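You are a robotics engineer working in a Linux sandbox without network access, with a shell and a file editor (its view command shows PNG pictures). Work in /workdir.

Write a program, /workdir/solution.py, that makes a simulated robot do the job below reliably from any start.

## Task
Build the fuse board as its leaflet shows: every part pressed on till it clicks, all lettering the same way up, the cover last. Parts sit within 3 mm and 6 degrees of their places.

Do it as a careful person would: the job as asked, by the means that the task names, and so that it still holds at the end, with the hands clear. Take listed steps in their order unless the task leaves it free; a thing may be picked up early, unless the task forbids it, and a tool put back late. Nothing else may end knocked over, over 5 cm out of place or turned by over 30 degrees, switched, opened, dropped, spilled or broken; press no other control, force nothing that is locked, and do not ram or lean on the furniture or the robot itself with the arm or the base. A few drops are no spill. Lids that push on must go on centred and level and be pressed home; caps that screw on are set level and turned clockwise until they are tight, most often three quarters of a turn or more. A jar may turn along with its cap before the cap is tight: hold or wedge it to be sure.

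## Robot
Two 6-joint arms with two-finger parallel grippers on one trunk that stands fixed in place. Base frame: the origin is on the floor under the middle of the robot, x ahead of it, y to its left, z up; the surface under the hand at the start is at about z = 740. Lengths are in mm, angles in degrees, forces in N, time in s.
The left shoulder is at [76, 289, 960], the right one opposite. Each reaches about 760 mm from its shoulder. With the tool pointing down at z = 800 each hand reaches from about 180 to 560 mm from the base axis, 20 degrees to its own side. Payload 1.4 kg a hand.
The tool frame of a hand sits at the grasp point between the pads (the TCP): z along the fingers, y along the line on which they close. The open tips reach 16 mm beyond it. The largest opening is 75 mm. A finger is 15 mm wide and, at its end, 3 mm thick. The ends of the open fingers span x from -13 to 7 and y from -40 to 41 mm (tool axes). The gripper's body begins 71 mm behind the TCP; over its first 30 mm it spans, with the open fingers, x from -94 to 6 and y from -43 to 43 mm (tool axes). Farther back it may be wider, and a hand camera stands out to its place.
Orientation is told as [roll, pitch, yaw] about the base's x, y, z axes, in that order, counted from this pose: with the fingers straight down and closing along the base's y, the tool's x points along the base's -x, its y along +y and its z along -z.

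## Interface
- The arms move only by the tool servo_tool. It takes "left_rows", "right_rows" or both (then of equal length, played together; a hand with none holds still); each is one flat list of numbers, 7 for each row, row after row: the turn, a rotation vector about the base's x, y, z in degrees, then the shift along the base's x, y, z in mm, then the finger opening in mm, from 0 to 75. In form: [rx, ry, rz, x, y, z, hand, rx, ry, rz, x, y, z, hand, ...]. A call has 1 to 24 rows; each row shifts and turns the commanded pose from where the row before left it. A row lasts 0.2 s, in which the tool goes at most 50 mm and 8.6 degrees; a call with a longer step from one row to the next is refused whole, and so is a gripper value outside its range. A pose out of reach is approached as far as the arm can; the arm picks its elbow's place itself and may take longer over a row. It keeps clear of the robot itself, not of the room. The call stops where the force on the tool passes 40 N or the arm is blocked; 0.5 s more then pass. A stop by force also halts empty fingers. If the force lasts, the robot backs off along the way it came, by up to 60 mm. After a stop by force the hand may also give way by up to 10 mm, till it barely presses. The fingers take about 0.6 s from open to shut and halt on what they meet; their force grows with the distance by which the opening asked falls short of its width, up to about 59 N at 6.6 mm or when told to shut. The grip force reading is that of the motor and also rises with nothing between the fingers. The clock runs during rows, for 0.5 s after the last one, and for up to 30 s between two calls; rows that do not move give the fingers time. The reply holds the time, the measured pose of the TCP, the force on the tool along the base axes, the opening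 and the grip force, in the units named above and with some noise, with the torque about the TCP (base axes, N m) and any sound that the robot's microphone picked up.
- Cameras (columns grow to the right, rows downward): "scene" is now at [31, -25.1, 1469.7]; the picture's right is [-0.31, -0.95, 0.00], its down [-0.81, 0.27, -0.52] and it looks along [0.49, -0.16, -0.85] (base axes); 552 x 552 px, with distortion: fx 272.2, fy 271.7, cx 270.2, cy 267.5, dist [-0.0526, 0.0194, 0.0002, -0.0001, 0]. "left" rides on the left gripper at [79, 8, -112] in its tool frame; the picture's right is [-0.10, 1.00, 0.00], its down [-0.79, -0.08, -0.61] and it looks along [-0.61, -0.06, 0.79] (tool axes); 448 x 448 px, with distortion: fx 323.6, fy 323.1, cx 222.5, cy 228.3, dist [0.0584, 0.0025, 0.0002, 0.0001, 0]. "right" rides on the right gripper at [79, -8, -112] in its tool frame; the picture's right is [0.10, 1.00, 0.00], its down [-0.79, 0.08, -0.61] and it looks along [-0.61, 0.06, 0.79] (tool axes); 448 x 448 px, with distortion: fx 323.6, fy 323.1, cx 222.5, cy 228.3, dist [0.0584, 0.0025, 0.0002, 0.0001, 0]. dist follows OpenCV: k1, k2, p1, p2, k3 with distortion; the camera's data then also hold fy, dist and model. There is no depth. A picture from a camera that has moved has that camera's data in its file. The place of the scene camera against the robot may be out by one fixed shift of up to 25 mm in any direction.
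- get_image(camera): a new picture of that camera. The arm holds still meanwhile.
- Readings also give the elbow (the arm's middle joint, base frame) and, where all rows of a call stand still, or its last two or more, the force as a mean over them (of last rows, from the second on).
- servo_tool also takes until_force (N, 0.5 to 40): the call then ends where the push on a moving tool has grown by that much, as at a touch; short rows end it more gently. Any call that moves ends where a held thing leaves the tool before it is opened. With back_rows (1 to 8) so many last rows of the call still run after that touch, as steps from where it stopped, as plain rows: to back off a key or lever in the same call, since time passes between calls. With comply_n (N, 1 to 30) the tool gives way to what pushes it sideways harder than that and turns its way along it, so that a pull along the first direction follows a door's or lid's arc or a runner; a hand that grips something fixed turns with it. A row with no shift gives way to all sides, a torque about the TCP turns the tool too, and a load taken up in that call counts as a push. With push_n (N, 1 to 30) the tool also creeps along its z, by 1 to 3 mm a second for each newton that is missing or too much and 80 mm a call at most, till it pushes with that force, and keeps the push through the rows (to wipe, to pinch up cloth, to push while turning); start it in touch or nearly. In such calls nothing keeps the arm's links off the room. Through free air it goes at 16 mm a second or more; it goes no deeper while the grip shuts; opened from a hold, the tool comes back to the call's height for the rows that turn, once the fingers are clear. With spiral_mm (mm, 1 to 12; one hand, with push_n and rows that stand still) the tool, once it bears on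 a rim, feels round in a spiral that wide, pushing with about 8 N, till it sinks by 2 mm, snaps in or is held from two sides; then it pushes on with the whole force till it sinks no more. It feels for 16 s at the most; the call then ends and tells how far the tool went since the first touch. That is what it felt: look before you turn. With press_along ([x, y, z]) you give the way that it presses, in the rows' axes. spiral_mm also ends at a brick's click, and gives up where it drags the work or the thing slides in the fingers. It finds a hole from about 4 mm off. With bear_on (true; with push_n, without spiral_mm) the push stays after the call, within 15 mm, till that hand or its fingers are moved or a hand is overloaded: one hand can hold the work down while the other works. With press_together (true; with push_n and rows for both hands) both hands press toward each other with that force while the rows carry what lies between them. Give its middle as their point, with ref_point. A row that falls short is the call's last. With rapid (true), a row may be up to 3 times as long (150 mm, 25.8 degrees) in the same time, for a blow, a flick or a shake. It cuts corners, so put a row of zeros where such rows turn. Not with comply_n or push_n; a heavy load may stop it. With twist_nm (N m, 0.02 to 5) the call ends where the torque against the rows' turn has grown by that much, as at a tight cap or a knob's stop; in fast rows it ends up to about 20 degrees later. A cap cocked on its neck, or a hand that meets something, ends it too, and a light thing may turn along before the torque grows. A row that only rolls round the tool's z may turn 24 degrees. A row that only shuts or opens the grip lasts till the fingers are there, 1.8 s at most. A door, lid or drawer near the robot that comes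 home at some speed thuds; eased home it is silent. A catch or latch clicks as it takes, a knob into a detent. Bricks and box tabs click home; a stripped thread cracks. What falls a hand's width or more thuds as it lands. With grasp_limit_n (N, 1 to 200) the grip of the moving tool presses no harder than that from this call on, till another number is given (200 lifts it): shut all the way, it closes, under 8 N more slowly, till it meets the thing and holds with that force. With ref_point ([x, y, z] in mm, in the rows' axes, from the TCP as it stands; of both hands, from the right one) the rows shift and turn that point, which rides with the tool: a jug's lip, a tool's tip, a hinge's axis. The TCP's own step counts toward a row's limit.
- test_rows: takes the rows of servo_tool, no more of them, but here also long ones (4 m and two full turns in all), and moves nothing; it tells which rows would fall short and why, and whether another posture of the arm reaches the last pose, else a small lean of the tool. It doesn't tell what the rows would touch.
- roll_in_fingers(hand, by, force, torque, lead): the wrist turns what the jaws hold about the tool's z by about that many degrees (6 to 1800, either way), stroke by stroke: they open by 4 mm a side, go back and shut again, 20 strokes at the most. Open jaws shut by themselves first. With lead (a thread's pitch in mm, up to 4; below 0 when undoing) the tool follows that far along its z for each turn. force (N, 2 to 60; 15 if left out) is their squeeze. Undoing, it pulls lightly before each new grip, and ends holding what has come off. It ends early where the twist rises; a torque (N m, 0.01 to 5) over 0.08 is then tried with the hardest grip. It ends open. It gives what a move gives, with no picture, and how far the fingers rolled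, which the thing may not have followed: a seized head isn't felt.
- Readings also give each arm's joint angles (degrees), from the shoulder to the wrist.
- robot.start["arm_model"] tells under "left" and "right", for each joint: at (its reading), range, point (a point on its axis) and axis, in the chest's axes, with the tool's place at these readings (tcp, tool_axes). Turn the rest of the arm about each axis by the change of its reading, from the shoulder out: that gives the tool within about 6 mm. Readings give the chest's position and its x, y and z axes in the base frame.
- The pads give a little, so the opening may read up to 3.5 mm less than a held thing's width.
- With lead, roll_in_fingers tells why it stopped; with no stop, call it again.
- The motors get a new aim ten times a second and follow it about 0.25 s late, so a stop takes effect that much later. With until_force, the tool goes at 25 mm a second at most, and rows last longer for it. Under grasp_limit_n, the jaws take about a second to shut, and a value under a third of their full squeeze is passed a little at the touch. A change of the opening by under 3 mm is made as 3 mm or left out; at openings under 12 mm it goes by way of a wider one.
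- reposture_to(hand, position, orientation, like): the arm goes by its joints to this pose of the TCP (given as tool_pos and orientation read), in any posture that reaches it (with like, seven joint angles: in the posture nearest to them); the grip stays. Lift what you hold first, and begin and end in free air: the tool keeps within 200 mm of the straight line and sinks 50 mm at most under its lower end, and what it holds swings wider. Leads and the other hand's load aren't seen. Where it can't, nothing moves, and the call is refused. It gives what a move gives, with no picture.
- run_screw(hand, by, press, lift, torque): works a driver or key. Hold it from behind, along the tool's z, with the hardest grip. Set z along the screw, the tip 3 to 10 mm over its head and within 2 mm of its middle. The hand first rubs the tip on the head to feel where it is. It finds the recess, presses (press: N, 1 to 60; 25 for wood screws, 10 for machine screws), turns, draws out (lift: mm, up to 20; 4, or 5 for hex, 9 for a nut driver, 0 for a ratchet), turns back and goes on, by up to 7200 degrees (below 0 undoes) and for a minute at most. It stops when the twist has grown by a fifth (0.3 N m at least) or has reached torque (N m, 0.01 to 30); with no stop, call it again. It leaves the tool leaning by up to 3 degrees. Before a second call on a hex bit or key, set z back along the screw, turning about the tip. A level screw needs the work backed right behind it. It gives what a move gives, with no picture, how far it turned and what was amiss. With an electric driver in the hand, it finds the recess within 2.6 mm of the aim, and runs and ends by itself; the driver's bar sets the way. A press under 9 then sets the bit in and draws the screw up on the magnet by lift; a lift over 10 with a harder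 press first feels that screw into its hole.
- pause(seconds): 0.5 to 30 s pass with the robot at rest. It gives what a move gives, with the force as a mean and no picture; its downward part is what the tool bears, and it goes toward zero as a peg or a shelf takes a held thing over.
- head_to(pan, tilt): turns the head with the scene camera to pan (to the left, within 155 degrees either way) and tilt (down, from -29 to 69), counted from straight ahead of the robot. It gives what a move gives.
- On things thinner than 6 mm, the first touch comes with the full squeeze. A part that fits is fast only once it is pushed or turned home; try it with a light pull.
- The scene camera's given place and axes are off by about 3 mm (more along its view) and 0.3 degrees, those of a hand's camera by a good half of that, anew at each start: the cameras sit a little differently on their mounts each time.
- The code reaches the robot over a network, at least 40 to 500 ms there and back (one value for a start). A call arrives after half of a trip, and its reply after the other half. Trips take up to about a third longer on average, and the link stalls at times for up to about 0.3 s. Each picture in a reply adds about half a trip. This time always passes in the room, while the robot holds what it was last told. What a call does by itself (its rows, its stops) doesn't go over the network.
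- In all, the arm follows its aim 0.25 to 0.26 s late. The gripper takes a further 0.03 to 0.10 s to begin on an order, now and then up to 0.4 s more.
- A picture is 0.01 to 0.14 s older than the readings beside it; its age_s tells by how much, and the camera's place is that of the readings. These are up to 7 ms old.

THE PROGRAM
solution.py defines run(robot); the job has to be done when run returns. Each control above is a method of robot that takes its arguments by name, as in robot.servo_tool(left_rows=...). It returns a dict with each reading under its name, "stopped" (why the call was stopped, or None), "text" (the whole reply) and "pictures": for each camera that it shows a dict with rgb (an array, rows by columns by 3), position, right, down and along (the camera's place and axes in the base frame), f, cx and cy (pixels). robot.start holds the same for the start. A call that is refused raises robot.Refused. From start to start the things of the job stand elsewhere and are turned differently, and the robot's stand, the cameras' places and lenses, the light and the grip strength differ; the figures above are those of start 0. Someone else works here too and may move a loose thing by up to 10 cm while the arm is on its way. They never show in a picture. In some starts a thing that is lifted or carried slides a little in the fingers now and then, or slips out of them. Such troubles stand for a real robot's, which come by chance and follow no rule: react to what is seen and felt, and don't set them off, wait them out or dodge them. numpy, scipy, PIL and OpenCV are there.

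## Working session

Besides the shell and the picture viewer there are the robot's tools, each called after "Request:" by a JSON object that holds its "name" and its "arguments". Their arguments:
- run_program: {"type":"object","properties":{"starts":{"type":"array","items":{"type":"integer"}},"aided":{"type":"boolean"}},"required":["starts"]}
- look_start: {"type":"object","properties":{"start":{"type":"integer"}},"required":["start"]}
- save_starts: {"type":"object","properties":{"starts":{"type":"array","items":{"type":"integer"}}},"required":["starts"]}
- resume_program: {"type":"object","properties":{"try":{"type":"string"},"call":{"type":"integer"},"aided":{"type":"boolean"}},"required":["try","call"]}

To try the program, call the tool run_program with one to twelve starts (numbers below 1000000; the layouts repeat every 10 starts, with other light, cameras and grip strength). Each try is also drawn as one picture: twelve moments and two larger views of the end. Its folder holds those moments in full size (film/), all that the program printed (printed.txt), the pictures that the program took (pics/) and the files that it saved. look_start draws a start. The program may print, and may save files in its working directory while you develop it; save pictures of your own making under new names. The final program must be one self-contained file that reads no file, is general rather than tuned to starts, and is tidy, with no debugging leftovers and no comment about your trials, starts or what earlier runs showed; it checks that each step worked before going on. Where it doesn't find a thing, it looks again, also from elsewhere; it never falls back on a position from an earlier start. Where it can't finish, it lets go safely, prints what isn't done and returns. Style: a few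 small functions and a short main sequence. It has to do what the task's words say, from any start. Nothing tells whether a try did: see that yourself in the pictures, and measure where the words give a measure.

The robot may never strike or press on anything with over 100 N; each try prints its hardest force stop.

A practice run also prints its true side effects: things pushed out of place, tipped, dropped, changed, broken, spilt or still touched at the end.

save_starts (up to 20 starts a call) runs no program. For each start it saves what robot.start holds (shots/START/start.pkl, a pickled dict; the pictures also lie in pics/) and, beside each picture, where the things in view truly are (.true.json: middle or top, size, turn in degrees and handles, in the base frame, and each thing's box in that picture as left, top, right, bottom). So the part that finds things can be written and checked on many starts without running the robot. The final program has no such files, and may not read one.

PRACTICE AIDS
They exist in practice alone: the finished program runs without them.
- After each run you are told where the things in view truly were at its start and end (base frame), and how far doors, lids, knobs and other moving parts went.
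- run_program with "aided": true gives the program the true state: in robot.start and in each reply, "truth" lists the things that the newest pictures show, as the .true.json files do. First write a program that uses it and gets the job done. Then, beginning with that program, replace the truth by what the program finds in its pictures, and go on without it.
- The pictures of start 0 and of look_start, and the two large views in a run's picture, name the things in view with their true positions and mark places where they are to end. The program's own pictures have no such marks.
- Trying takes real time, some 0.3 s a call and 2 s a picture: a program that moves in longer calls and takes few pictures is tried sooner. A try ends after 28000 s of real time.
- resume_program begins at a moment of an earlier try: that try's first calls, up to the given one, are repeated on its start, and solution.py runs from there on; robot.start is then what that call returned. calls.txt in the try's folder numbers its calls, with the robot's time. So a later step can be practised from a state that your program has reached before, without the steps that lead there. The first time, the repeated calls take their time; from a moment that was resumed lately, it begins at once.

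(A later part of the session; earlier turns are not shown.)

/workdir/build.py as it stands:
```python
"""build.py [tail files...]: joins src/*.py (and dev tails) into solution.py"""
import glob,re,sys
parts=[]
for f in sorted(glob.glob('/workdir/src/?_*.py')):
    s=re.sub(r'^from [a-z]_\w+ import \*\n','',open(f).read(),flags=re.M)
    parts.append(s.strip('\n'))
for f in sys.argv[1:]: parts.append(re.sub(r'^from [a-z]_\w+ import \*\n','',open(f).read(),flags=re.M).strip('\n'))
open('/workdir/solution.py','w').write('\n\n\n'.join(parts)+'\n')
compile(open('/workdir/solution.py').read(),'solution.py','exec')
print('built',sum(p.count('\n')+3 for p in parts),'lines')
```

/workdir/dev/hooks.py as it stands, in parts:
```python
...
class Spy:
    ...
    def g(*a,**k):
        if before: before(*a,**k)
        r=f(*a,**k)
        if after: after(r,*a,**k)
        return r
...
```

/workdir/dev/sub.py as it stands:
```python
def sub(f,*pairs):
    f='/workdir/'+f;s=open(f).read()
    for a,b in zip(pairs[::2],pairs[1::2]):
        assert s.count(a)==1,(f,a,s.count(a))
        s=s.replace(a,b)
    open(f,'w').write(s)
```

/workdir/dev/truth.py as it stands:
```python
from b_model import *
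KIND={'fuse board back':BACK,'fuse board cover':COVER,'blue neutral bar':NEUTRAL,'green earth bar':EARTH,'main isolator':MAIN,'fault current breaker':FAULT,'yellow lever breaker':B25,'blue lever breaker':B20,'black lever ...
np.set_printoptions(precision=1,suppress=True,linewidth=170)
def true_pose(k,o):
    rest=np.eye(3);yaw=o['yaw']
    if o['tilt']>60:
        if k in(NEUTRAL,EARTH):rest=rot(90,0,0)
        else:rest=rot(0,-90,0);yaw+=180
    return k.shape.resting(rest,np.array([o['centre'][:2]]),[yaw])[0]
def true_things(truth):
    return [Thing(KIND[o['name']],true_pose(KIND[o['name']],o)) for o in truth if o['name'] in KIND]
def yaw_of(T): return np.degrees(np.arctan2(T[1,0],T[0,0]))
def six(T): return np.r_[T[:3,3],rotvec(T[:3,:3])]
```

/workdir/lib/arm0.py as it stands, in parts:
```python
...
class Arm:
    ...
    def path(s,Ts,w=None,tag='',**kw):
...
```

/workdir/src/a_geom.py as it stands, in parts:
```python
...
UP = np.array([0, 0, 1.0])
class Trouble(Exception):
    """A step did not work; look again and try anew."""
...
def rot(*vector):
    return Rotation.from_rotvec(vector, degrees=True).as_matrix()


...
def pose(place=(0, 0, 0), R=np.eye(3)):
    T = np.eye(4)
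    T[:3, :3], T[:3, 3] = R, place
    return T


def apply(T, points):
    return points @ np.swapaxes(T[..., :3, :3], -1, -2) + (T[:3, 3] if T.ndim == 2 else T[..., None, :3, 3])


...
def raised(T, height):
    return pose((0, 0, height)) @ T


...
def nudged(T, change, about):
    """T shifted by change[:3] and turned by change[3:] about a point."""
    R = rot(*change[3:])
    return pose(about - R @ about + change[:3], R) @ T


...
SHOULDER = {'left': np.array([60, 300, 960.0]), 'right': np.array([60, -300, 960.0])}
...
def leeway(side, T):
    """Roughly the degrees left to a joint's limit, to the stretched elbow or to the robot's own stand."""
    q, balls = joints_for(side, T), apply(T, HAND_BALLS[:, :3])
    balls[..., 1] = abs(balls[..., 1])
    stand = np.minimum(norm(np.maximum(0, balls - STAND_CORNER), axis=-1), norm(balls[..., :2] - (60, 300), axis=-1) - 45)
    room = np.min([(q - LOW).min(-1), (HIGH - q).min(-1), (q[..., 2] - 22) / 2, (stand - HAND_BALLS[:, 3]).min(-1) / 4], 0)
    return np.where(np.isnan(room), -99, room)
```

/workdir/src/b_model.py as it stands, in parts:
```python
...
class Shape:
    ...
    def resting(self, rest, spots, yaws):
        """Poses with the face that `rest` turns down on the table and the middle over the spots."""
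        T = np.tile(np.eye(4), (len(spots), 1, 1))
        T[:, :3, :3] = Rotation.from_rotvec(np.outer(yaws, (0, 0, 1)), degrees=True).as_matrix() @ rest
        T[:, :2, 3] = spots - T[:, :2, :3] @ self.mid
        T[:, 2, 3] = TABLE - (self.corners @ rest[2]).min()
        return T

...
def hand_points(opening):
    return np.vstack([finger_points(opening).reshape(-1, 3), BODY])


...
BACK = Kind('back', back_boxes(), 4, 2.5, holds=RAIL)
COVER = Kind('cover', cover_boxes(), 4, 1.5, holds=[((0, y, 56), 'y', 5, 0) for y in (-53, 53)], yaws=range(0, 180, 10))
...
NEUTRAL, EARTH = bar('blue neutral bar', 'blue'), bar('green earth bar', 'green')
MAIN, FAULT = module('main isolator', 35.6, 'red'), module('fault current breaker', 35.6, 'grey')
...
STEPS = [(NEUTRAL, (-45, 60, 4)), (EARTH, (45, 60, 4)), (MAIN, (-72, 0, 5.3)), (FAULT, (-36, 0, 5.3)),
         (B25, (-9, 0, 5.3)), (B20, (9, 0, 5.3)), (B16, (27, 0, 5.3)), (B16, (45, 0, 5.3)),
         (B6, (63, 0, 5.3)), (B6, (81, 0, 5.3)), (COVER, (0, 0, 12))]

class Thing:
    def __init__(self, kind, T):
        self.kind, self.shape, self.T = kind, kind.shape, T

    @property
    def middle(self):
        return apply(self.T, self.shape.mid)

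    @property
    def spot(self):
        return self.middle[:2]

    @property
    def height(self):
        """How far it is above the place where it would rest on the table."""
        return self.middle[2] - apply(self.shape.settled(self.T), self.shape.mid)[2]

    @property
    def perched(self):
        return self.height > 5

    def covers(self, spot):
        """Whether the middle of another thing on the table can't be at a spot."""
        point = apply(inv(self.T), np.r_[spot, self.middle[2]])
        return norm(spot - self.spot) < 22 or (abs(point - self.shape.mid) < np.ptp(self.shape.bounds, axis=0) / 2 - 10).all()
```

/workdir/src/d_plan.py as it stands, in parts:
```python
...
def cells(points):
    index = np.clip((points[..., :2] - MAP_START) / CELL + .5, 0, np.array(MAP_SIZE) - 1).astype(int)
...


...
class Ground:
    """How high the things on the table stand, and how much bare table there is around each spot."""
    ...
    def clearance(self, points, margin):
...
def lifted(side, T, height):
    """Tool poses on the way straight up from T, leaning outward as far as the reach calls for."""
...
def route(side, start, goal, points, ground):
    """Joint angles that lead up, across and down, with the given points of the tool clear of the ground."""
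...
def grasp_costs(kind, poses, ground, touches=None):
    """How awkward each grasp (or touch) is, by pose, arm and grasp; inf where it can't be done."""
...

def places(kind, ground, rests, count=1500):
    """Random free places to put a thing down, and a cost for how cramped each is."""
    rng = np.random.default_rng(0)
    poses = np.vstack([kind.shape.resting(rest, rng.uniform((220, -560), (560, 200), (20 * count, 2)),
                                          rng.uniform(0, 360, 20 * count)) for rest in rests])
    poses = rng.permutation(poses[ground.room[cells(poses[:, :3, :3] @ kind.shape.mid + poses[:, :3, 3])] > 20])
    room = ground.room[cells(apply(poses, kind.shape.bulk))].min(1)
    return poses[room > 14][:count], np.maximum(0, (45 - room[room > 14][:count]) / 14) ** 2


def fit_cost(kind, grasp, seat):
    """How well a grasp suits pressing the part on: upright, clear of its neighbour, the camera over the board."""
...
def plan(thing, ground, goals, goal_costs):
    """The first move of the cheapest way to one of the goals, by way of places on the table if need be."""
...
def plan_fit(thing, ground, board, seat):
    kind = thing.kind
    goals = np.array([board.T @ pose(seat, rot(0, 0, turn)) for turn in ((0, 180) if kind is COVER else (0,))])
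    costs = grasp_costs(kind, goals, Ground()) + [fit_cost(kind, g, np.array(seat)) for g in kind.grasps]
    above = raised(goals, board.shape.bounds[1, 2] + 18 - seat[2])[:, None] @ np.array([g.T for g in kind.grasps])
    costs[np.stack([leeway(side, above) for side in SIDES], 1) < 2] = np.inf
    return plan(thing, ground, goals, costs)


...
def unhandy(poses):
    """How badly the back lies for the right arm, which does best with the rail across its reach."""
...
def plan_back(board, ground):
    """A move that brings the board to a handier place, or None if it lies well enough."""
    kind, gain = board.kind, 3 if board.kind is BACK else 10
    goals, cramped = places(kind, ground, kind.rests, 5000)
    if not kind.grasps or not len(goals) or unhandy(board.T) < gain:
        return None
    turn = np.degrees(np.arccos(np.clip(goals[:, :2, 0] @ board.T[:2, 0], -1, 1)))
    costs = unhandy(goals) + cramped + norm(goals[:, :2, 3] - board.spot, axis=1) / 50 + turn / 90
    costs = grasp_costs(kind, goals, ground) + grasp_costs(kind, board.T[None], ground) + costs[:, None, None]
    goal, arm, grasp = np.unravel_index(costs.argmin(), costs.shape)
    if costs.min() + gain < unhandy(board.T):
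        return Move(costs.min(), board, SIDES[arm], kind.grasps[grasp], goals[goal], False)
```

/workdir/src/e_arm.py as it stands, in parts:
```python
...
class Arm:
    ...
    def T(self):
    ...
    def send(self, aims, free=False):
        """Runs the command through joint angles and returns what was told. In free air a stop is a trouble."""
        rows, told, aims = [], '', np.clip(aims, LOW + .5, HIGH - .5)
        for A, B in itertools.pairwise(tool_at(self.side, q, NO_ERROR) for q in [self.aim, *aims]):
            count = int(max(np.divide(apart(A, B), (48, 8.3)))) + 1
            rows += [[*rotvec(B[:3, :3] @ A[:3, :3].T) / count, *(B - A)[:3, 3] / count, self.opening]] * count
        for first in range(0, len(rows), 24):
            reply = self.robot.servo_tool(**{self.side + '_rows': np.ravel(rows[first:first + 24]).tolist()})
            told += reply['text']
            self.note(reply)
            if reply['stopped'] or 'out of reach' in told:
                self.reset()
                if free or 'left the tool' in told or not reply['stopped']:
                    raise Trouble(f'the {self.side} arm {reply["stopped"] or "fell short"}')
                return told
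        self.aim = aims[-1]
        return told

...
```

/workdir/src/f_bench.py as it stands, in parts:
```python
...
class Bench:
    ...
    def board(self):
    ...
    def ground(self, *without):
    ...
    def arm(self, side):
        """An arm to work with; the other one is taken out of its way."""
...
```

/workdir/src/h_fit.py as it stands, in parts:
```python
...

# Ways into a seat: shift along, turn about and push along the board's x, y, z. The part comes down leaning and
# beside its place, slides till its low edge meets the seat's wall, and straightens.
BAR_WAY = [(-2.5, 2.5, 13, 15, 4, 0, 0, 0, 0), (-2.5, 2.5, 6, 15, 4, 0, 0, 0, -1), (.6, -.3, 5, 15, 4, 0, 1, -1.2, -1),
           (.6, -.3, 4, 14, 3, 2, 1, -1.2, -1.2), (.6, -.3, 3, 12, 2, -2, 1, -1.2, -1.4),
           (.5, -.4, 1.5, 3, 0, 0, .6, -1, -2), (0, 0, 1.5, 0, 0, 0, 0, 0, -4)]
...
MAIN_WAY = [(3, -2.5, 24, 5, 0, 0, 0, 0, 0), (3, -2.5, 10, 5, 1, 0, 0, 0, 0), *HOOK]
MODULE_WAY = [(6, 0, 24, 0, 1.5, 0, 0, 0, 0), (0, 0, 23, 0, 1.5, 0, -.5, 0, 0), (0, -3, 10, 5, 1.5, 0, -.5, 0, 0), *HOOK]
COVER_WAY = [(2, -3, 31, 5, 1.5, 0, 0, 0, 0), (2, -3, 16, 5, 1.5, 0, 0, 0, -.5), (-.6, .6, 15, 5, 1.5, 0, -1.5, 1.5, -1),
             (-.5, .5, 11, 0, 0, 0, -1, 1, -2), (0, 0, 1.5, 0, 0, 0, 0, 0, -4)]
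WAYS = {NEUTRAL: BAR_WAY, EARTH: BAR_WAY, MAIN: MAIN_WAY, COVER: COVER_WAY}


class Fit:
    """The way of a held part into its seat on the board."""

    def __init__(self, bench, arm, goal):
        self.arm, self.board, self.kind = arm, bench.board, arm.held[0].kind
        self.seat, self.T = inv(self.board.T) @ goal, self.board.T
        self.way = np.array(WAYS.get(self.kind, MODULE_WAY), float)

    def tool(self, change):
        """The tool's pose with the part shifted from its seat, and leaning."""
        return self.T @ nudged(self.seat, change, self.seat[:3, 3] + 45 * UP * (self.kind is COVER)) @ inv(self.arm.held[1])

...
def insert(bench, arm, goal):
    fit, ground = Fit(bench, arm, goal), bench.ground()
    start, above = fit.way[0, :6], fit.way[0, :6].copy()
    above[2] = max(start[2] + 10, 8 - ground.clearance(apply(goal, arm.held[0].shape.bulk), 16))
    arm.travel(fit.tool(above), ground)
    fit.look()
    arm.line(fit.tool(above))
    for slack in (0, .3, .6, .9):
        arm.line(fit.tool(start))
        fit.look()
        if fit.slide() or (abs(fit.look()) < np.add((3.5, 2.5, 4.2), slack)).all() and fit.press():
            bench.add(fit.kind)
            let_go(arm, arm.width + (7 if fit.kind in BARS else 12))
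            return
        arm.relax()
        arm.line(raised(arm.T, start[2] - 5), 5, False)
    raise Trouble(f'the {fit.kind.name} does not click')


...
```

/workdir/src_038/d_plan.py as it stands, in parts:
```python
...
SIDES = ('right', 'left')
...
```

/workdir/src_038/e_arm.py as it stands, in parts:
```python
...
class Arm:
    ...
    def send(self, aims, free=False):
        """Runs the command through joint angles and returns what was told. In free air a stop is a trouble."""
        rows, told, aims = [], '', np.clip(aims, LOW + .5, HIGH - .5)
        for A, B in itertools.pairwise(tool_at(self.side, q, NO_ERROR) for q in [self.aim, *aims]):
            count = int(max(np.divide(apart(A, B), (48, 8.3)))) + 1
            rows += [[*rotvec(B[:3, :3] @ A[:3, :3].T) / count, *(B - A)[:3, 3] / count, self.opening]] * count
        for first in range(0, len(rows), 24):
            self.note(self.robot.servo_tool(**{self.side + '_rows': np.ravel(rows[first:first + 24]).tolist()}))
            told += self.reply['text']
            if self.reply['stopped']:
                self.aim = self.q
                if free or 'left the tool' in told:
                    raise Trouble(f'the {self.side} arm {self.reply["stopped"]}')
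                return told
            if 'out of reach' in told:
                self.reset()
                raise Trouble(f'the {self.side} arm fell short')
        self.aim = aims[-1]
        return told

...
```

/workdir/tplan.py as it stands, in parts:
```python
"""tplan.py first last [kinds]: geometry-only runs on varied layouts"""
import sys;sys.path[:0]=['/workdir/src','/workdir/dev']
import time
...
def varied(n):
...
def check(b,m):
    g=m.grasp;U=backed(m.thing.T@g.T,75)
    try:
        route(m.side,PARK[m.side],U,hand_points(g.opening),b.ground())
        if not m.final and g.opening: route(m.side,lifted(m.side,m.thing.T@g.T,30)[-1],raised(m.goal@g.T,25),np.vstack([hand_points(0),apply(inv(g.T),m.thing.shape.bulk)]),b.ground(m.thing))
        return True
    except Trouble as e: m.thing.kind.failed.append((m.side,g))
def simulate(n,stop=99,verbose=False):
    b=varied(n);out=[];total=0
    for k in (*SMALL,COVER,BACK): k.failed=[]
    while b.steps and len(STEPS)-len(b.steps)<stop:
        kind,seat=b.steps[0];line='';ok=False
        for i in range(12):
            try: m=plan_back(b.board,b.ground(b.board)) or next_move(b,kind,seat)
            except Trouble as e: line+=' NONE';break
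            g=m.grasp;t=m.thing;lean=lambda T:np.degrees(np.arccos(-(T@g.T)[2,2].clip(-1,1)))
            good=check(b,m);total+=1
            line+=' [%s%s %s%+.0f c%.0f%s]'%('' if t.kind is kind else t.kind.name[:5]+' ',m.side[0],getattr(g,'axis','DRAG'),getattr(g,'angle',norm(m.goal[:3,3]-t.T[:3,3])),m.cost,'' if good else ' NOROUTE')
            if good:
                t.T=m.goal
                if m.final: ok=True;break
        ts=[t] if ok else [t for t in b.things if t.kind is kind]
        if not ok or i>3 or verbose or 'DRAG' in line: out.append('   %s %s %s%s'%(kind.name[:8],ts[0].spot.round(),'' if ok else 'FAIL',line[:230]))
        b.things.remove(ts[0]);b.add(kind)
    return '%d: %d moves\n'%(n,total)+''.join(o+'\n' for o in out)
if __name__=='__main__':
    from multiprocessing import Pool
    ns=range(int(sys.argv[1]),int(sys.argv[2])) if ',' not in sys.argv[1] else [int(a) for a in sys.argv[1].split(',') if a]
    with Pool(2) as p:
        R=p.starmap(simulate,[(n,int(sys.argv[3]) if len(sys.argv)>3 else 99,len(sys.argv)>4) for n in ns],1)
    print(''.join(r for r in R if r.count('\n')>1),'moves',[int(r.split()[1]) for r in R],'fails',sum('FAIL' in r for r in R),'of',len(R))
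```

View /workdir/m.png

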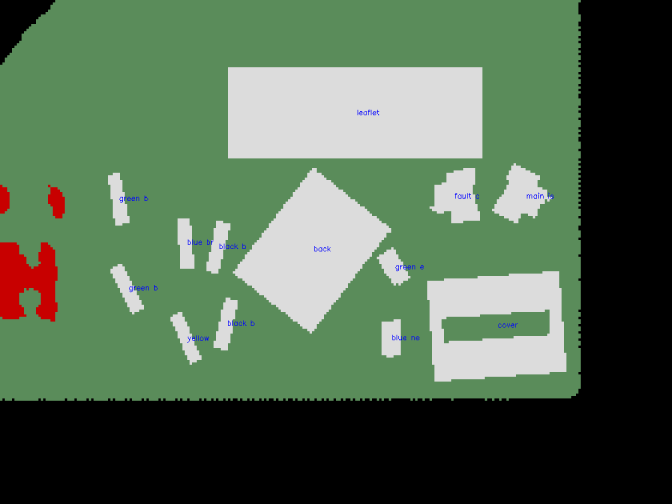

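```bash
cd /workdir; cat > t.py <<'E'
import sys;sys.path[:0]=['/workdir/dev']
from sub import sub
s=open('src/h_fit.py').read()
ways=s[s.index('# Ways into a seat'):s.index('class Fit:')]
sub('src/h_fit.py',ways,'',
"""        self.way = np.array(WAYS.get(self.kind, MODULE_WAY), float)
""","""        self.way = way_in(self.kind)
""",
"self.T @ nudged(self.seat, change, self.seat[:3, 3] + 45 * UP * (self.kind is COVER)) @ inv(self.arm.held[1])",
"self.T @ off_seat(self.kind, self.seat, change) @ inv(self.arm.held[1])",
"""    start, above = fit.way[0, :6], fit.way[0, :6].copy()
""","""    start, above = fit.way[0, :6], fit.way[0, :6].copy()
""")
ways=ways.replace("WAYS = {NEUTRAL: BAR_WAY, EARTH: BAR_WAY, MAIN: MAIN_WAY, COVER: COVER_WAY}\n",'''

def way_in(kind):
    return np.array({NEUTRAL: BAR_WAY, EARTH: BAR_WAY, MAIN: MAIN_WAY, COVER: COVER_WAY}.get(kind, MODULE_WAY), float)


def off_seat(kind, seat, change):
    """A part's pose on its way: the cover turns about its top, the others about their feet."""
    return nudged(seat, change, seat[:3, 3] + 45 * UP * (kind is COVER))
''')
sub('src/b_model.py',"\n\nclass Thing:","\n"+ways+"class Thing:")
sub('src/d_plan.py',
'''def places(kind, ground, rests, count=1500):
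    """Random free places to put a thing down, and a cost for how cramped each is."""
    rng = np.random.default_rng(0)
    poses = np.vstack([kind.shape.resting(rest, rng.uniform((220, -560), (560, 200), (20 * count, 2)),
                                          rng.uniform(0, 360, 20 * count)) for rest in rests])
    poses = rng.permutation(poses[ground.room[cells(poses[:, :3, :3] @ kind.shape.mid + poses[:, :3, 3])] > 20])
    room = ground.room[cells(apply(poses, kind.shape.bulk))].min(1)
    return poses[room > 14][:count], np.maximum(0, (45 - room[room > 14][:count]) / 14) ** 2
''','''def vacant(shape, poses, ground):
    """Some of the poses at which a thing has room on the table, and a cost for how cramped each is."""
    poses = poses[ground.room[cells(poses[:, :3, :3] @ shape.mid + poses[:, :3, 3])] > 20]
    room = ground.room[cells(apply(poses, shape.bulk))].min(1)
    return poses[room > 14][:1500], np.maximum(0, (45 - room[room > 14][:1500]) / 14) ** 2


def places(kind, ground, rests):
    """Random places to put a thing down, and their costs."""
    rng = np.random.default_rng(0)
    poses = [kind.shape.resting(rest, rng.uniform((220, -560), (560, 200), (30000, 2)), rng.uniform(0, 360, 30000))
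             for rest in rests]
    return vacant(kind.shape, rng.permutation(np.vstack(poses)), ground)
''',
'''    kind = thing.kind
    goals = np.array([board.T @ pose(seat, rot(0, 0, turn)) for turn in ((0, 180) if kind is COVER else (0,))])
    costs = grasp_costs(kind, goals, Ground()) + [fit_cost(kind, g, np.array(seat)) for g in kind.grasps]
    above = raised(goals, board.shape.bounds[1, 2] + 18 - seat[2])[:, None] @ np.array([g.T for g in kind.grasps])
    costs[np.stack([leeway(side, above) for side in SIDES], 1) < 2] = np.inf
    return plan(thing, ground, goals, costs)
''','''    kind, high = thing.kind, way_in(thing.kind)[0, :6]
    high[2] = board.shape.bounds[1, 2] + 18 - seat[2]
    seats = [pose(seat, rot(0, 0, turn)) for turn in ((0, 180) if kind is COVER else (0,))]
    above = board.T @ np.array([[off_seat(kind, T, high) @ g.T for g in kind.grasps] for T in seats])
    free = np.stack([leeway(side, above) for side in SIDES], 1)
    costs = grasp_costs(kind, board.T @ seats, Ground()) + [fit_cost(kind, g, np.array(seat)) for g in kind.grasps]
    return plan(thing, ground, board.T @ seats, costs + np.where(free > 3, np.maximum(0, 2 - free / 7) ** 2, np.inf))
''',
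'''    kind, gain = board.kind, 3 if board.kind is BACK else 10
    goals, cramped = places(kind, ground, kind.rests, 5000)
    if not kind.grasps or not len(goals) or unhandy(board.T) < gain:
        return None
''','''    kind, gain, rng = board.kind, 3 if board.kind.weight < 4 else 10, np.random.default_rng(0)
    bearings, reaches, askews = rng.normal((15, 420, 0), (15, 45, 15), (30000, 3)).T
    spots = SHOULDER['right'][:2] + np.column_stack([np.cos(np.radians(bearings)), np.sin(np.radians(bearings))]) * reaches[:, None]
    goals, cramped = vacant(kind.shape, kind.shape.resting(np.eye(3), spots, bearings + askews + rng.choice((-90, 90), 30000)), ground)
    if not kind.grasps or not len(goals) or unhandy(board.T) < gain:
        return None
''')
sub('src/e_arm.py',"if free or 'left the tool' in told or not reply['stopped']:","if free or 'left the tool' in told:")
sub('tplan.py',"""        return True
    except""","""        if m.final:
            kind=m.thing.kind;way=way_in(kind);gr=b.ground(m.thing);seat=inv(b.board.T)@m.goal;tool=lambda c:b.board.T@off_seat(kind,seat,c)@g.T
            above=way[0,:6].copy();above[2]=max(above[2]+10,8-gr.clearance(apply(m.goal,kind.shape.bulk),16))
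            route(m.side,lifted(m.side,m.thing.T@g.T,30)[-1],tool(above),np.vstack([hand_points(0),apply(inv(g.T),kind.shape.bulk)]),gr)
            W=min(leeway(m.side,np.array([tool(c[:6]) for c in [above,*way]])));b.worst=min(getattr(b,'worst',99),W)
            if W<0: raise Trouble('way')
        return True
    except""",
"""            good=check(b,m);total+=1
""","""            good=check(b,m);total+=1
            if t is b.board: unh.append('%d:%.0f>%.0f'%(len(STEPS)-len(b.steps),unhandy(t.T),unhandy(m.goal)))
""","b=varied(n);out=[];total=0","b=varied(n);out=[];total=0;unh=[]",
"if not ok or i>3 or verbose or 'DRAG' in line:","if not ok or i>4 or verbose or 'NOROUTE' in line:",
"return '%d: %d moves\\n'%(n,total)+","return '%d: %d moves %s unh %.0f worst %.0f\\n'%(n,total,' '.join(unh),unhandy(b.board.T),b.worst)+",
"''.join(r for r in R if r.count('\\n')>1)","''.join(R)")
E
python3 t.py; time python3 tplan.py 0 20
```

```text
0: 24 moves 0:28>0 unh 0 worst 13
1: 22 moves  unh 2 worst 14
2: 26 moves 0:8>3 unh 3 worst 9
3: 22 moves 0:24>0 unh 0 worst 13
4: 24 moves 0:11>5 unh 5 worst 17
5: 24 moves 0:9>0 unh 0 worst 18
6: 23 moves 1:7>1 unh 1 worst 14
7: 23 moves 0:45>0 unh 0 worst 13
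8: 22 moves  unh 4 worst 15
9: 24 moves 0:50>5 unh 5 worst 9
10: 24 moves 0:28>8 1:8>1 unh 1 worst 14
11: 23 moves  unh 2 worst 14
12: 26 moves 1:8>1 unh 1 worst 10
13: 23 moves 0:24>0 unh 0 worst 13
14: 23 moves 0:11>1 unh 1 worst 10
15: 24 moves 0:9>0 unh 0 worst 14
16: 23 moves 0:7>3 unh 3 worst 9
17: 24 moves 0:45>1 unh 1 worst 13
18: 25 moves 0:4>0 unh 0 worst 20
19: 23 moves 0:50>2 unh 2 worst 14
 moves [24, 22, 26, 22, 24, 24, 23, 23, 22, 24, 24, 23, 26, 23, 23, 24, 23, 24, 25, 23] fails 0 of 20
real	8m58.982s
user	16m44.449s
sys	0m46.975s
```

```bash
cd /workdir; python3 build.py dev/truth.py dev/hooks.py; grep -c "DROPPED" solution.py; rm -rf src_041; cp -r src src_041
```

```text
built 1693 lines
0
```

Request:
{"name": "run_program", "arguments": {"starts": [60,61,62,63,64,65,66,67,68,69], "aided": true}}

```text
start 60: the program ran to its end; ended at 1537 s after 807 calls; force stops 0; side effects: none; picture: runs/041_start60/film.png
truly, at the start (base frame, mm): fuse board back middle [454.0, -106.0, 752.0], turned 174.0 degrees; blue neutral bar middle [355.0, -254.0, 746.0], turned 179.0 degrees; green earth bar middle [474.0, -263.0, 746.0], turned -151.0 degrees; main isolator middle [581.0, -471.0, 758.0], turned -115.0 degrees; fault current breaker middle [586.0, -358.0, 758.0], turned 96.0 degrees; yellow lever breaker middle [358.0, 87.0, 778.0], turned -67.0 degrees; blue lever breaker middle [517.0, 88.0, 778.0], turned -87.0 degrees; black lever breaker middle [508.0, 35.0, 778.0], turned -103.0 degrees; black lever breaker middle [382.0, 20.0, 778.0], turned -101.0 degrees; green lever breaker middle [594.0, 204.0, 778.0], turned -80.0 degrees; green lever breaker middle [441.0, 187.0, 778.0], turned -61.0 degrees; fuse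 board cover middle [370.0, -433.0, 771.0], turned -88.0 degrees; screw foot middle [405.0, 410.0, 766.0], turned -90.0 degrees; screw foot middle [405.0, 330.0, 766.0], turned -90.0 degrees; thick pine block middle [445.0, 370.0, 753.0], turned -90.0 degrees; screw foot middle [485.0, 410.0, 766.0], turned -90.0 degrees
truly, at the end (base frame, mm): fuse board back middle [439.0, -110.0, 752.0], turned 109.0 degrees; green earth bar middle [368.0, -87.0, 757.0], turned -71.0 degrees; main isolator middle [462.0, -179.0, 783.0], turned 110.0 degrees; fault current breaker middle [450.0, -144.0, 783.0], turned 109.0 degrees; yellow lever breaker middle [442.0, -119.0, 783.0], turned 109.0 degrees; blue lever breaker middle [436.0, -102.0, 783.0], turned 108.0 degrees; black lever breaker middle [424.0, -68.0, 783.0], turned 108.0 degrees; black lever breaker middle [430.0, -85.0, 783.0], turned 108.0 degrees; green lever breaker middle [413.0, -34.0, 783.0], turned 109.0 degrees; green lever breaker middle [419.0, -51.0, 783.0], turned 108.0 degrees; fuse board cover middle [439.0, -110.0, 784.0], turned -72.0 degrees; screw foot middle [405.0, 410.0, 766.0], turned -90.0 degrees; screw foot middle [405.0, 330.0, 766.0], turned -90.0 degrees; thick pine block middle [445.0, 370.0, 753.0], turned -90.0 degrees; screw foot middle [485.0, 410.0, 766.0], turned -90.0 degrees; screw foot middle [485.0, 330.0, 766.0], turned -90.0 degrees
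the grip on the back failed
the back is not as expected
the green earth bar is not as expected
the green earth bar is not as expected
the green earth bar does not click
The fuse board is built.
calls 807 t 1537.2 cpu 172

start 61: the program ran to its end; ended at 1388 s after 693 calls; force stops 0; side effects: none; picture: runs/041_start61/film.png
truly, at the start (base frame, mm): fuse board back middle [473.0, -194.0, 752.0], turned -92.0 degrees; blue neutral bar middle [498.0, -413.0, 746.0], turned 82.0 degrees; green earth bar middle [554.0, 128.0, 746.0], turned 30.0 degrees; main isolator middle [630.0, -574.0, 758.0], turned 95.0 degrees; fault current breaker middle [590.0, -383.0, 758.0], turned 140.0 degrees; yellow lever breaker middle [361.0, 28.0, 778.0], turned -103.0 degrees; blue lever breaker middle [501.0, 53.0, 778.0], turned -99.0 degrees; black lever breaker middle [606.0, -44.0, 778.0], turned -73.0 degrees; black lever breaker middle [466.0, -6.0, 778.0], turned -79.0 degrees; green lever breaker middle [691.0, 60.0, 778.0], turned -64.0 degrees; green lever breaker middle [340.0, 114.0, 778.0], turned -104.0 degrees; fuse board cover middle [364.0, -456.0, 771.0], turned -75.0 degrees; screw foot middle [405.0, 360.0, 766.0], turned -90.0 degrees; screw foot middle [405.0, 280.0, 766.0], turned -90.0 degrees; thick pine block middle [445.0, 320.0, 753.0], turned -90.0 degrees; screw foot middle [485.0, 360.0, 766.0], turned -90.0 degrees
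truly, at the end (base frame, mm): fuse board back middle [472.0, -192.0, 752.0], turned -95.0 degrees; main isolator middle [478.0, -120.0, 783.0], turned -94.0 degrees; fault current breaker middle [475.0, -156.0, 783.0], turned -94.0 degrees; yellow lever breaker middle [473.0, -183.0, 783.0], turned -95.0 degrees; blue lever breaker middle [471.0, -200.0, 783.0], turned -95.0 degrees; black lever breaker middle [468.0, -236.0, 783.0], turned -95.0 degrees; black lever breaker middle [470.0, -218.0, 783.0], turned -95.0 degrees; green lever breaker middle [465.0, -272.0, 783.0], turned -95.0 degrees; green lever breaker middle [467.0, -254.0, 783.0], turned -95.0 degrees; fuse board cover middle [472.0, -192.0, 784.0], turned 85.0 degrees; screw foot middle [405.0, 360.0, 766.0], turned -90.0 degrees; screw foot middle [405.0, 280.0, 766.0], turned -90.0 degrees; thick pine block middle [445.0, 320.0, 753.0], turned -90.0 degrees; screw foot middle [485.0, 360.0, 766.0], turned -90.0 degrees; cabinet floor panel middle [464.0, 600.0, 749.0], turned -90.0 degrees; screw foot middle [485.0, 280.0, 766.0], turned -90.0 degrees
the right arm stopped in row 7 (right hand): the held thing left the tool; the commanded pose is now the measured one
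The fuse board is built.
calls 693 t 1388.1 cpu 138

start 62: the program ran to its end; ended at 1814 s after 821 calls; force stops 0; side effects: none; picture: runs/041_start62/film.png
truly, at the start (base frame, mm): fuse board back middle [516.0, -132.0, 752.0], turned -90.0 degrees; blue neutral bar middle [307.0, -69.0, 746.0], turned -166.0 degrees; green earth bar middle [360.0, -177.0, 746.0], turned 74.0 degrees; fault current breaker middle [538.0, -324.0, 758.0], turned 38.0 degrees; yellow lever breaker middle [468.0, 123.0, 778.0], turned -94.0 degrees; blue lever breaker middle [592.0, 87.0, 778.0], turned -73.0 degrees; black lever breaker middle [529.0, 15.0, 778.0], turned -76.0 degrees; black lever breaker middle [408.0, 19.0, 778.0], turned -107.0 degrees; green lever breaker middle [556.0, 212.0, 778.0], turned -79.0 degrees; green lever breaker middle [363.0, 118.0, 778.0], turned -124.0 degrees; fuse board cover middle [379.0, -423.0, 771.0], turned -95.0 degrees; screw foot middle [405.0, 410.0, 766.0], turned -90.0 degrees; screw foot middle [405.0, 330.0, 766.0], turned -90.0 degrees; thick pine block middle [445.0, 370.0, 753.0], turned -90.0 degrees; screw foot middle [485.0, 410.0, 766.0], turned -90.0 degrees; screw foot middle [485.0, 330.0, 766.0], turned -90.0 degrees
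truly, at the end (base frame, mm): fuse board back middle [497.0, -152.0, 752.0], turned -77.0 degrees; blue neutral bar middle [545.0, -94.0, 757.0], turned -77.0 degrees; main isolator middle [481.0, -82.0, 783.0], turned -76.0 degrees; fault current breaker middle [489.0, -117.0, 783.0], turned -77.0 degrees; yellow lever breaker middle [495.0, -143.0, 783.0], turned -77.0 degrees; blue lever breaker middle [499.0, -161.0, 783.0], turned -78.0 degrees; black lever breaker middle [503.0, -178.0, 783.0], turned -78.0 degrees; black lever breaker middle [507.0, -196.0, 783.0], turned -78.0 degrees; green lever breaker middle [516.0, -231.0, 783.0], turned -77.0 degrees; green lever breaker middle [512.0, -213.0, 783.0], turned -78.0 degrees; fuse board cover middle [497.0, -152.0, 784.0], turned 103.0 degrees; screw foot middle [405.0, 410.0, 766.0], turned -90.0 degrees; screw foot middle [405.0, 330.0, 766.0], turned -90.0 degrees; thick pine block middle [445.0, 370.0, 753.0], turned -90.0 degrees; screw foot middle [485.0, 410.0, 766.0], turned -90.0 degrees; screw foot middle [485.0, 330.0, 766.0], turned -90.0 degrees
the left arm stopped in row 6 (left hand): the held thing left the tool; the commanded pose is now the measured one
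the left arm stopped in row 1 (left hand): the held thing left the tool; the commanded pose is now the measured one
the right arm stopped in row 10 (right hand): the held thing left the tool; the commanded pose is now the measured one
The fuse board is built.
calls 821 t 1813.9 cpu 182

start 63: the program ran to its end; ended at 1286 s after 640 calls; force stops 1, the hardest at 40 N; side effects: none; picture: runs/041_start63/film.png
truly, at the start (base frame, mm): fuse board back middle [448.0, -156.0, 752.0], turned 164.0 degrees; blue neutral bar middle [272.0, -144.0, 746.0], turned -123.0 degrees; green earth bar middle [257.0, 26.0, 746.0], turned 20.0 degrees; main isolator middle [502.0, -526.0, 758.0], turned -12.0 degrees; fault current breaker middle [523.0, -359.0, 758.0], turned -161.0 degrees; yellow lever breaker middle [369.0, 36.0, 778.0], turned -100.0 degrees; blue lever breaker middle [595.0, 52.0, 778.0], turned -102.0 degrees; black lever breaker middle [545.0, -7.0, 778.0], turned -82.0 degrees; black lever breaker middle [430.0, -12.0, 778.0], turned -95.0 degrees; green lever breaker middle [489.0, 151.0, 778.0], turned -52.0 degrees; green lever breaker middle [389.0, 108.0, 778.0], turned -66.0 degrees; fuse board cover middle [346.0, -449.0, 771.0], turned -83.0 degrees; screw foot middle [355.0, 360.0, 766.0], turned -90.0 degrees; screw foot middle [355.0, 280.0, 766.0], turned -90.0 degrees; screw foot middle [435.0, 360.0, 766.0], turned -90.0 degrees; thick pine block middle [395.0, 320.0, 753.0], turned -90.0 degrees
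truly, at the end (base frame, mm): fuse board back middle [452.0, -177.0, 752.0], turned 102.0 degrees; blue neutral bar middle [403.0, -234.0, 757.0], turned 102.0 degrees; green earth bar middle [384.0, -146.0, 757.0], turned 103.0 degrees; main isolator middle [468.0, -248.0, 783.0], turned 103.0 degrees; fault current breaker middle [460.0, -213.0, 783.0], turned 103.0 degrees; yellow lever breaker middle [454.0, -186.0, 783.0], turned 102.0 degrees; blue lever breaker middle [451.0, -169.0, 783.0], turned 102.0 degrees; black lever breaker middle [447.0, -151.0, 783.0], turned 102.0 degrees; black lever breaker middle [443.0, -133.0, 783.0], turned 102.0 degrees; green lever breaker middle [435.0, -98.0, 783.0], turned 102.0 degrees; green lever breaker middle [439.0, -116.0, 783.0], turned 102.0 degrees; fuse board cover middle [452.0, -177.0, 784.0], turned 102.0 degrees; screw foot middle [355.0, 360.0, 766.0], turned -90.0 degrees; screw foot middle [355.0, 280.0, 766.0], turned -90.0 degrees; screw foot middle [435.0, 360.0, 766.0], turned -90.0 degrees; thick pine block middle [395.0, 320.0, 753.0], turned -90.0 degrees
the main isolator is not as expected
The fuse board is built.
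calls 640 t 1286.2 cpu 119

start 64: the program ran to its end; ended at 1416 s after 677 calls; force stops 0; side effects: none; picture: runs/041_start64/film.png
truly, at the start (base frame, mm): fuse board back middle [369.0, -137.0, 752.0], turned -93.0 degrees; blue neutral bar middle [230.0, 25.0, 746.0], turned -180.0 degrees; green earth bar middle [481.0, -299.0, 746.0], turned -58.0 degrees; main isolator middle [476.0, -404.0, 758.0], turned -93.0 degrees; fault current breaker middle [518.0, -143.0, 758.0], turned 12.0 degrees; yellow lever breaker middle [274.0, 121.0, 778.0], turned -91.0 degrees; blue lever breaker middle [494.0, 99.0, 778.0], turned -89.0 degrees; black lever breaker middle [480.0, 58.0, 778.0], turned -79.0 degrees; black lever breaker middle [352.0, 43.0, 778.0], turned -53.0 degrees; green lever breaker middle [467.0, 153.0, 778.0], turned -66.0 degrees; green lever breaker middle [345.0, 186.0, 778.0], turned -91.0 degrees; fuse board cover middle [301.0, -424.0, 771.0], turned -82.0 degrees; screw foot middle [385.0, 410.0, 766.0], turned -90.0 degrees; screw foot middle [305.0, 410.0, 766.0], turned -90.0 degrees; thick pine block middle [345.0, 370.0, 753.0], turned -90.0 degrees; screw foot middle [385.0, 330.0, 766.0], turned -90.0 degrees
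truly, at the end (base frame, mm): fuse board back middle [362.0, -148.0, 752.0], turned -73.0 degrees; blue neutral bar middle [405.0, -87.0, 757.0], turned -73.0 degrees; main isolator middle [340.0, -79.0, 783.0], turned -72.0 degrees; fault current breaker middle [351.0, -114.0, 783.0], turned -72.0 degrees; yellow lever breaker middle [359.0, -139.0, 783.0], turned -73.0 degrees; blue lever breaker middle [364.0, -157.0, 783.0], turned -73.0 degrees; black lever breaker middle [370.0, -174.0, 783.0], turned -74.0 degrees; black lever breaker middle [375.0, -191.0, 783.0], turned -74.0 degrees; green lever breaker middle [386.0, -225.0, 783.0], turned -73.0 degrees; green lever breaker middle [381.0, -208.0, 783.0], turned -74.0 degrees; fuse board cover middle [362.0, -148.0, 784.0], turned -72.0 degrees; screw foot middle [305.0, 410.0, 766.0], turned -90.0 degrees; screw foot middle [305.0, 330.0, 766.0], turned -90.0 degrees; screw foot middle [385.0, 410.0, 766.0], turned -90.0 degrees; thick pine block middle [345.0, 370.0, 753.0], turned -90.0 degrees; screw foot middle [385.0, 330.0, 766.0], turned -90.0 degrees
The fuse board is built.
calls 677 t 1416.3 cpu 155

start 65: the program ran to its end; ended at 1552 s after 758 calls; force stops 0; side effects: none; picture: runs/041_start65/film.png
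truly, at the start (base frame, mm): fuse board back middle [470.0, -163.0, 752.0], turned 77.0 degrees; blue neutral bar middle [281.0, 12.0, 746.0], turned -88.0 degrees; green earth bar middle [255.0, -134.0, 746.0], turned -126.0 degrees; fault current breaker middle [265.0, -255.0, 758.0], turned -116.0 degrees; yellow lever breaker middle [341.0, 105.0, 778.0], turned -105.0 degrees; blue lever breaker middle [499.0, 92.0, 778.0], turned -92.0 degrees; black lever breaker middle [538.0, 9.0, 778.0], turned -63.0 degrees; black lever breaker middle [407.0, 18.0, 778.0], turned -90.0 degrees; green lever breaker middle [547.0, 200.0, 778.0], turned -121.0 degrees; green lever breaker middle [364.0, 205.0, 778.0], turned -72.0 degrees; fuse board cover middle [325.0, -422.0, 771.0], turned -90.0 degrees; screw foot middle [355.0, 410.0, 766.0], turned -90.0 degrees; screw foot middle [355.0, 330.0, 766.0], turned -90.0 degrees; screw foot middle [435.0, 410.0, 766.0], turned -90.0 degrees; thick pine block middle [395.0, 370.0, 753.0], turned -90.0 degrees; screw foot middle [435.0, 330.0, 766.0], turned -90.0 degrees
truly, at the end (base frame, mm): fuse board back middle [442.0, -166.0, 752.0], turned 118.0 degrees; main isolator middle [476.0, -229.0, 783.0], turned 119.0 degrees; fault current breaker middle [459.0, -198.0, 783.0], turned 119.0 degrees; yellow lever breaker middle [447.0, -174.0, 783.0], turned 118.0 degrees; blue lever breaker middle [438.0, -158.0, 783.0], turned 118.0 degrees; black lever breaker middle [421.0, -126.0, 783.0], turned 118.0 degrees; black lever breaker middle [430.0, -142.0, 783.0], turned 118.0 degrees; green lever breaker middle [404.0, -94.0, 783.0], turned 118.0 degrees; green lever breaker middle [413.0, -110.0, 783.0],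 turned 118.0 degrees; fuse board cover middle [442.0, -166.0, 784.0], turned 118.0 degrees; screw foot middle [355.0, 410.0, 766.0], turned -90.0 degrees; screw foot middle [355.0, 330.0, 766.0], turned -90.0 degrees; thick pine block middle [395.0, 370.0, 753.0], turned -90.0 degrees; screw foot middle [435.0, 410.0, 766.0], turned -90.0 degrees; screw foot middle [435.0, 330.0, 766.0], turned -90.0 degrees; cabinet floor panel middle [414.0, 650.0, 749.0], turned -90.0 degrees
the main isolator is not as expected
the left arm stopped in row 1 (left hand): the held thing left the tool; the commanded pose is now the measured one
the left arm stopped in row 10 (left hand): the held thing left the tool; the commanded pose is now the measured one
The fuse board is built.
calls 758 t 1551.6 cpu 158

start 66: the program ran to its end; ended at 628 s after 260 calls; force stops 0; side effects: none; picture: runs/041_start66/film.png
truly, at the start (base frame, mm): fuse board back middle [512.0, -153.0, 752.0], turned -94.0 degrees; blue neutral bar middle [313.0, -216.0, 746.0], turned -146.0 degrees; green earth bar middle [348.0, -103.0, 746.0], turned -32.0 degrees; main isolator middle [597.0, -469.0, 758.0], turned -47.0 degrees; fault current breaker middle [609.0, -326.0, 758.0], turned -178.0 degrees; yellow lever breaker middle [355.0, 86.0, 778.0], turned -70.0 degrees; blue lever breaker middle [539.0, 102.0, 778.0], turned -70.0 degrees; black lever breaker middle [572.0, 36.0, 778.0], turned -81.0 degrees; black lever breaker middle [411.0, 9.0, 778.0], turned -91.0 degrees; green lever breaker middle [654.0, 179.0, 778.0], turned -89.0 degrees; green lever breaker middle [557.0, 176.0, 778.0], turned -53.0 degrees; fuse board cover middle [391.0, -425.0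, 771.0], turned -81.0 degrees; screw foot middle [405.0, 410.0, 766.0], turned -90.0 degrees; screw foot middle [485.0, 410.0, 766.0], turned -90.0 degrees; screw foot middle [405.0, 330.0, 766.0], turned -90.0 degrees; thick pine block middle [445.0, 370.0, 753.0], turned -90.0 degrees
truly, at the end (base frame, mm): fuse board back middle [571.0, -153.0, 752.0], turned -94.0 degrees; blue neutral bar middle [365.0, -161.0, 746.0], turned -146.0 degrees; green earth bar middle [348.0, -103.0, 746.0], turned -32.0 degrees; main isolator middle [597.0, -469.0, 758.0], turned -47.0 degrees; fault current breaker middle [609.0, -326.0, 758.0], turned -178.0 degrees; yellow lever breaker middle [355.0, 86.0, 778.0], turned -70.0 degrees; blue lever breaker middle [539.0, 102.0, 778.0], turned -70.0 degrees; black lever breaker middle [572.0, 36.0, 778.0], turned -81.0 degrees; black lever breaker middle [411.0, 9.0, 778.0], turned -91.0 degrees; green lever breaker middle [654.0, 179.0, 778.0], turned -89.0 degrees; green lever breaker middle [557.0, 176.0, 778.0], turned -53.0 degrees; fuse board cover middle [391.0, -425.0, 771.0], turned -81.0 degrees; screw foot middle [405.0, 410.0, 766.0], turned -90.0 degrees; screw foot middle [405.0, 330.0, 766.0], turned -90.0 degrees; thick pine block middle [445.0, 370.0, 753.0], turned -90.0 degrees; screw foot middle [485.0, 410.0, 766.0], turned -90.0 degrees
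the back is not where it should be
Not fitted: blue neutral bar, green earth bar, main isolator, fault current breaker, yellow breaker, blue breaker, black breaker, black breaker, green breaker, green breaker, cover
calls 260 t 628.4 cpu 124

start 67: the program ran to its end; ended at 1873 s after 846 calls; force stops 0; side effects: none; picture: runs/041_start67/film.png
truly, at the start (base frame, mm): fuse board back middle [494.0, -150.0, 752.0], turned 1.0 degrees; blue neutral bar middle [333.0, -211.0, 746.0], turned -89.0 degrees; green earth bar middle [321.0, -3.0, 746.0], turned -167.0 degrees; main isolator middle [585.0, -462.0, 758.0], turned 102.0 degrees; fault current breaker middle [569.0, -316.0, 758.0], turned 20.0 degrees; yellow lever breaker middle [456.0, -19.0, 778.0], turned -83.0 degrees; blue lever breaker middle [558.0, 104.0, 778.0], turned -113.0 degrees; black lever breaker middle [591.0, -12.0, 778.0], turned -107.0 degrees; black lever breaker middle [418.0, 74.0, 778.0], turned -66.0 degrees; green lever breaker middle [719.0, 132.0, 778.0], turned -63.0 degrees; green lever breaker middle [517.0, 46.0, 778.0], turned -101.0 degrees; fuse board cover middle [370.0, -415.0, 771.0], turned 82.0 degrees; screw foot middle [405.0, 410.0, 766.0], turned -90.0 degrees; screw foot middle [405.0, 330.0, 766.0], turned -90.0 degrees; thick pine block middle [445.0, 370.0, 753.0], turned -90.0 degrees; screw foot middle [485.0, 410.0, 766.0], turned -90.0 degrees
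truly, at the end (base frame, mm): fuse board back middle [439.0, -175.0, 752.0], turned -77.0 degrees; main isolator middle [423.0, -104.0, 783.0], turned -76.0 degrees; fault current breaker middle [431.0, -139.0, 783.0], turned -76.0 degrees; yellow lever breaker middle [437.0, -166.0, 783.0], turned -77.0 degrees; blue lever breaker middle [441.0, -183.0, 783.0], turned -78.0 degrees; black lever breaker middle [450.0, -218.0, 783.0], turned -78.0 degrees; black lever breaker middle [445.0, -201.0, 783.0], turned -78.0 degrees; green lever breaker middle [458.0, -253.0, 783.0], turned -78.0 degrees; green lever breaker middle [454.0, -236.0, 783.0], turned -78.0 degrees; fuse board cover middle [439.0, -175.0, 784.0], turned -77.0 degrees; screw foot middle [405.0, 410.0, 766.0], turned -90.0 degrees; screw foot middle [405.0, 330.0, 766.0], turned -90.0 degrees; thick pine block middle [445.0, 370.0, 753.0], turned -90.0 degrees; screw foot middle [485.0, 410.0, 766.0], turned -90.0 degrees; screw foot middle [485.0, 330.0, 766.0], turned -90.0 degrees; cabinet floor panel middle [464.0, 650.0, 749.0], turned -90.0 degrees
the blue neutral bar does not click
the green breaker is not as expected
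the cover does not click
The fuse board is built.
calls 846 t 1873.0 cpu 143

start 68: the program ran to its end; ended at 1245 s after 631 calls; force stops 0; side effects: none; picture: runs/041_start68/film.png
truly, at the start (base frame, mm): fuse board back middle [409.0, -131.0, 752.0], turned -85.0 degrees; blue neutral bar middle [544.0, -35.0, 746.0], turned -70.0 degrees; green earth bar middle [272.0, -206.0, 746.0], turned -108.0 degrees; main isolator middle [539.0, -502.0, 758.0], turned -68.0 degrees; fault current breaker middle [501.0, -314.0, 758.0], turned 124.0 degrees; yellow lever breaker middle [269.0, 92.0, 778.0], turned -104.0 degrees; blue lever breaker middle [425.0, 80.0, 778.0], turned -73.0 degrees; black lever breaker middle [527.0, 45.0, 778.0], turned -80.0 degrees; black lever breaker middle [419.0, 22.0, 778.0], turned -93.0 degrees; green lever breaker middle [472.0, 156.0, 778.0], turned -63.0 degrees; green lever breaker middle [375.0, 162.0, 778.0], turned -98.0 degrees; fuse board cover middle [329.0, -420.0, 771.0], turned -101.0 degrees; screw foot middle [355.0, 410.0, 766.0], turned -90.0 degrees; screw foot middle [435.0, 410.0, 766.0], turned -90.0 degrees; thick pine block middle [395.0, 370.0, 753.0], turned -90.0 degrees; screw foot middle [355.0, 330.0, 766.0], turned -90.0 degrees
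truly, at the end (base frame, mm): fuse board back middle [443.0, -152.0, 752.0], turned -72.0 degrees; blue neutral bar middle [486.0, -91.0, 757.0], turned -72.0 degrees; main isolator middle [421.0, -84.0, 783.0], turned -71.0 degrees; fault current breaker middle [432.0, -118.0, 783.0], turned -71.0 degrees; yellow lever breaker middle [441.0, -144.0, 783.0], turned -72.0 degrees; blue lever breaker middle [446.0, -161.0, 783.0], turned -72.0 degrees; black lever breaker middle [457.0, -195.0, 783.0], turned -73.0 degrees; black lever breaker middle [452.0, -178.0, 783.0], turned -73.0 degrees; green lever breaker middle [469.0, -229.0, 783.0], turned -73.0 degrees; green lever breaker middle [463.0, -212.0, 783.0], turned -73.0 degrees; fuse board cover middle [443.0, -152.0, 784.0], turned 108.0 degrees; screw foot middle [355.0, 410.0, 766.0], turned -90.0 degrees; screw foot middle [355.0, 330.0, 766.0], turned -90.0 degrees; thick pine block middle [395.0, 370.0, 753.0], turned -90.0 degrees; screw foot middle [435.0, 410.0, 766.0], turned -90.0 degrees; screw foot middle [435.0, 330.0, 766.0], turned -90.0 degrees
the right arm stopped in row 8 (right hand): the held thing left the tool; the commanded pose is now the measured one
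The fuse board is built.
calls 631 t 1244.8 cpu 138

start 69: the program ran to its end; ended at 1685 s after 752 calls; force stops 0; side effects: none; picture: runs/041_start69/film.png
truly, at the start (base frame, mm): fuse board back middle [482.0, -199.0, 752.0], turned -179.0 degrees; blue neutral bar middle [341.0, -33.0, 746.0], turned 104.0 degrees; green earth bar middle [331.0, -210.0, 746.0], turned 96.0 degrees; main isolator middle [641.0, -478.0, 758.0], turned 171.0 degrees; fault current breaker middle [540.0, -437.0, 758.0], turned 8.0 degrees; yellow lever breaker middle [404.0, 81.0, 778.0], turned -77.0 degrees; blue lever breaker middle [586.0, 86.0, 778.0], turned -104.0 degrees; black lever breaker middle [504.0, 40.0, 778.0], turned -92.0 degrees; black lever breaker middle [476.0, -42.0, 778.0], turned -122.0 degrees; green lever breaker middle [486.0, 214.0, 778.0], turned -69.0 degrees; green lever breaker middle [441.0, 156.0, 778.0], turned -100.0 degrees; fuse board cover middle [388.0, -430.0, 771.0], turned -84.0 degrees; screw foot middle [405.0, 410.0, 766.0], turned -90.0 degrees; screw foot middle [405.0, 330.0, 766.0], turned -90.0 degrees; thick pine block middle [445.0, 370.0, 753.0], turned -90.0 degrees; screw foot middle [485.0, 410.0, 766.0], turned -90.0 degrees
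truly, at the end (base frame, mm): fuse board back middle [465.0, -186.0, 752.0], turned -92.0 degrees; main isolator middle [468.0, -114.0, 783.0], turned -91.0 degrees; fault current breaker middle [466.0, -150.0, 783.0], turned -92.0 degrees; yellow lever breaker middle [465.0, -177.0, 783.0], turned -92.0 degrees; blue lever breaker middle [465.0, -195.0, 783.0], turned -92.0 degrees; black lever breaker middle [463.0, -231.0, 783.0], turned -93.0 degrees; black lever breaker middle [464.0, -213.0, 783.0], turned -92.0 degrees; green lever breaker middle [462.0, -267.0, 783.0], turned -92.0 degrees; green lever breaker middle [463.0, -249.0, 783.0], turned -92.0 degrees; fuse board cover middle [465.0, -186.0, 784.0], turned 88.0 degrees; screw foot middle [405.0, 410.0, 766.0], turned -90.0 degrees; screw foot middle [405.0, 330.0, 766.0], turned -90.0 degrees; thick pine block middle [445.0, 370.0, 753.0], turned -90.0 degrees; screw foot middle [485.0, 410.0, 766.0], turned -90.0 degrees; screw foot middle [485.0, 330.0, 766.0], turned -90.0 degrees; cabinet floor panel middle [464.0, 650.0, 749.0], turned -90.0 degrees
the green breaker does not click
The fuse board is built.
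calls 752 t 1685.3 cpu 145
```

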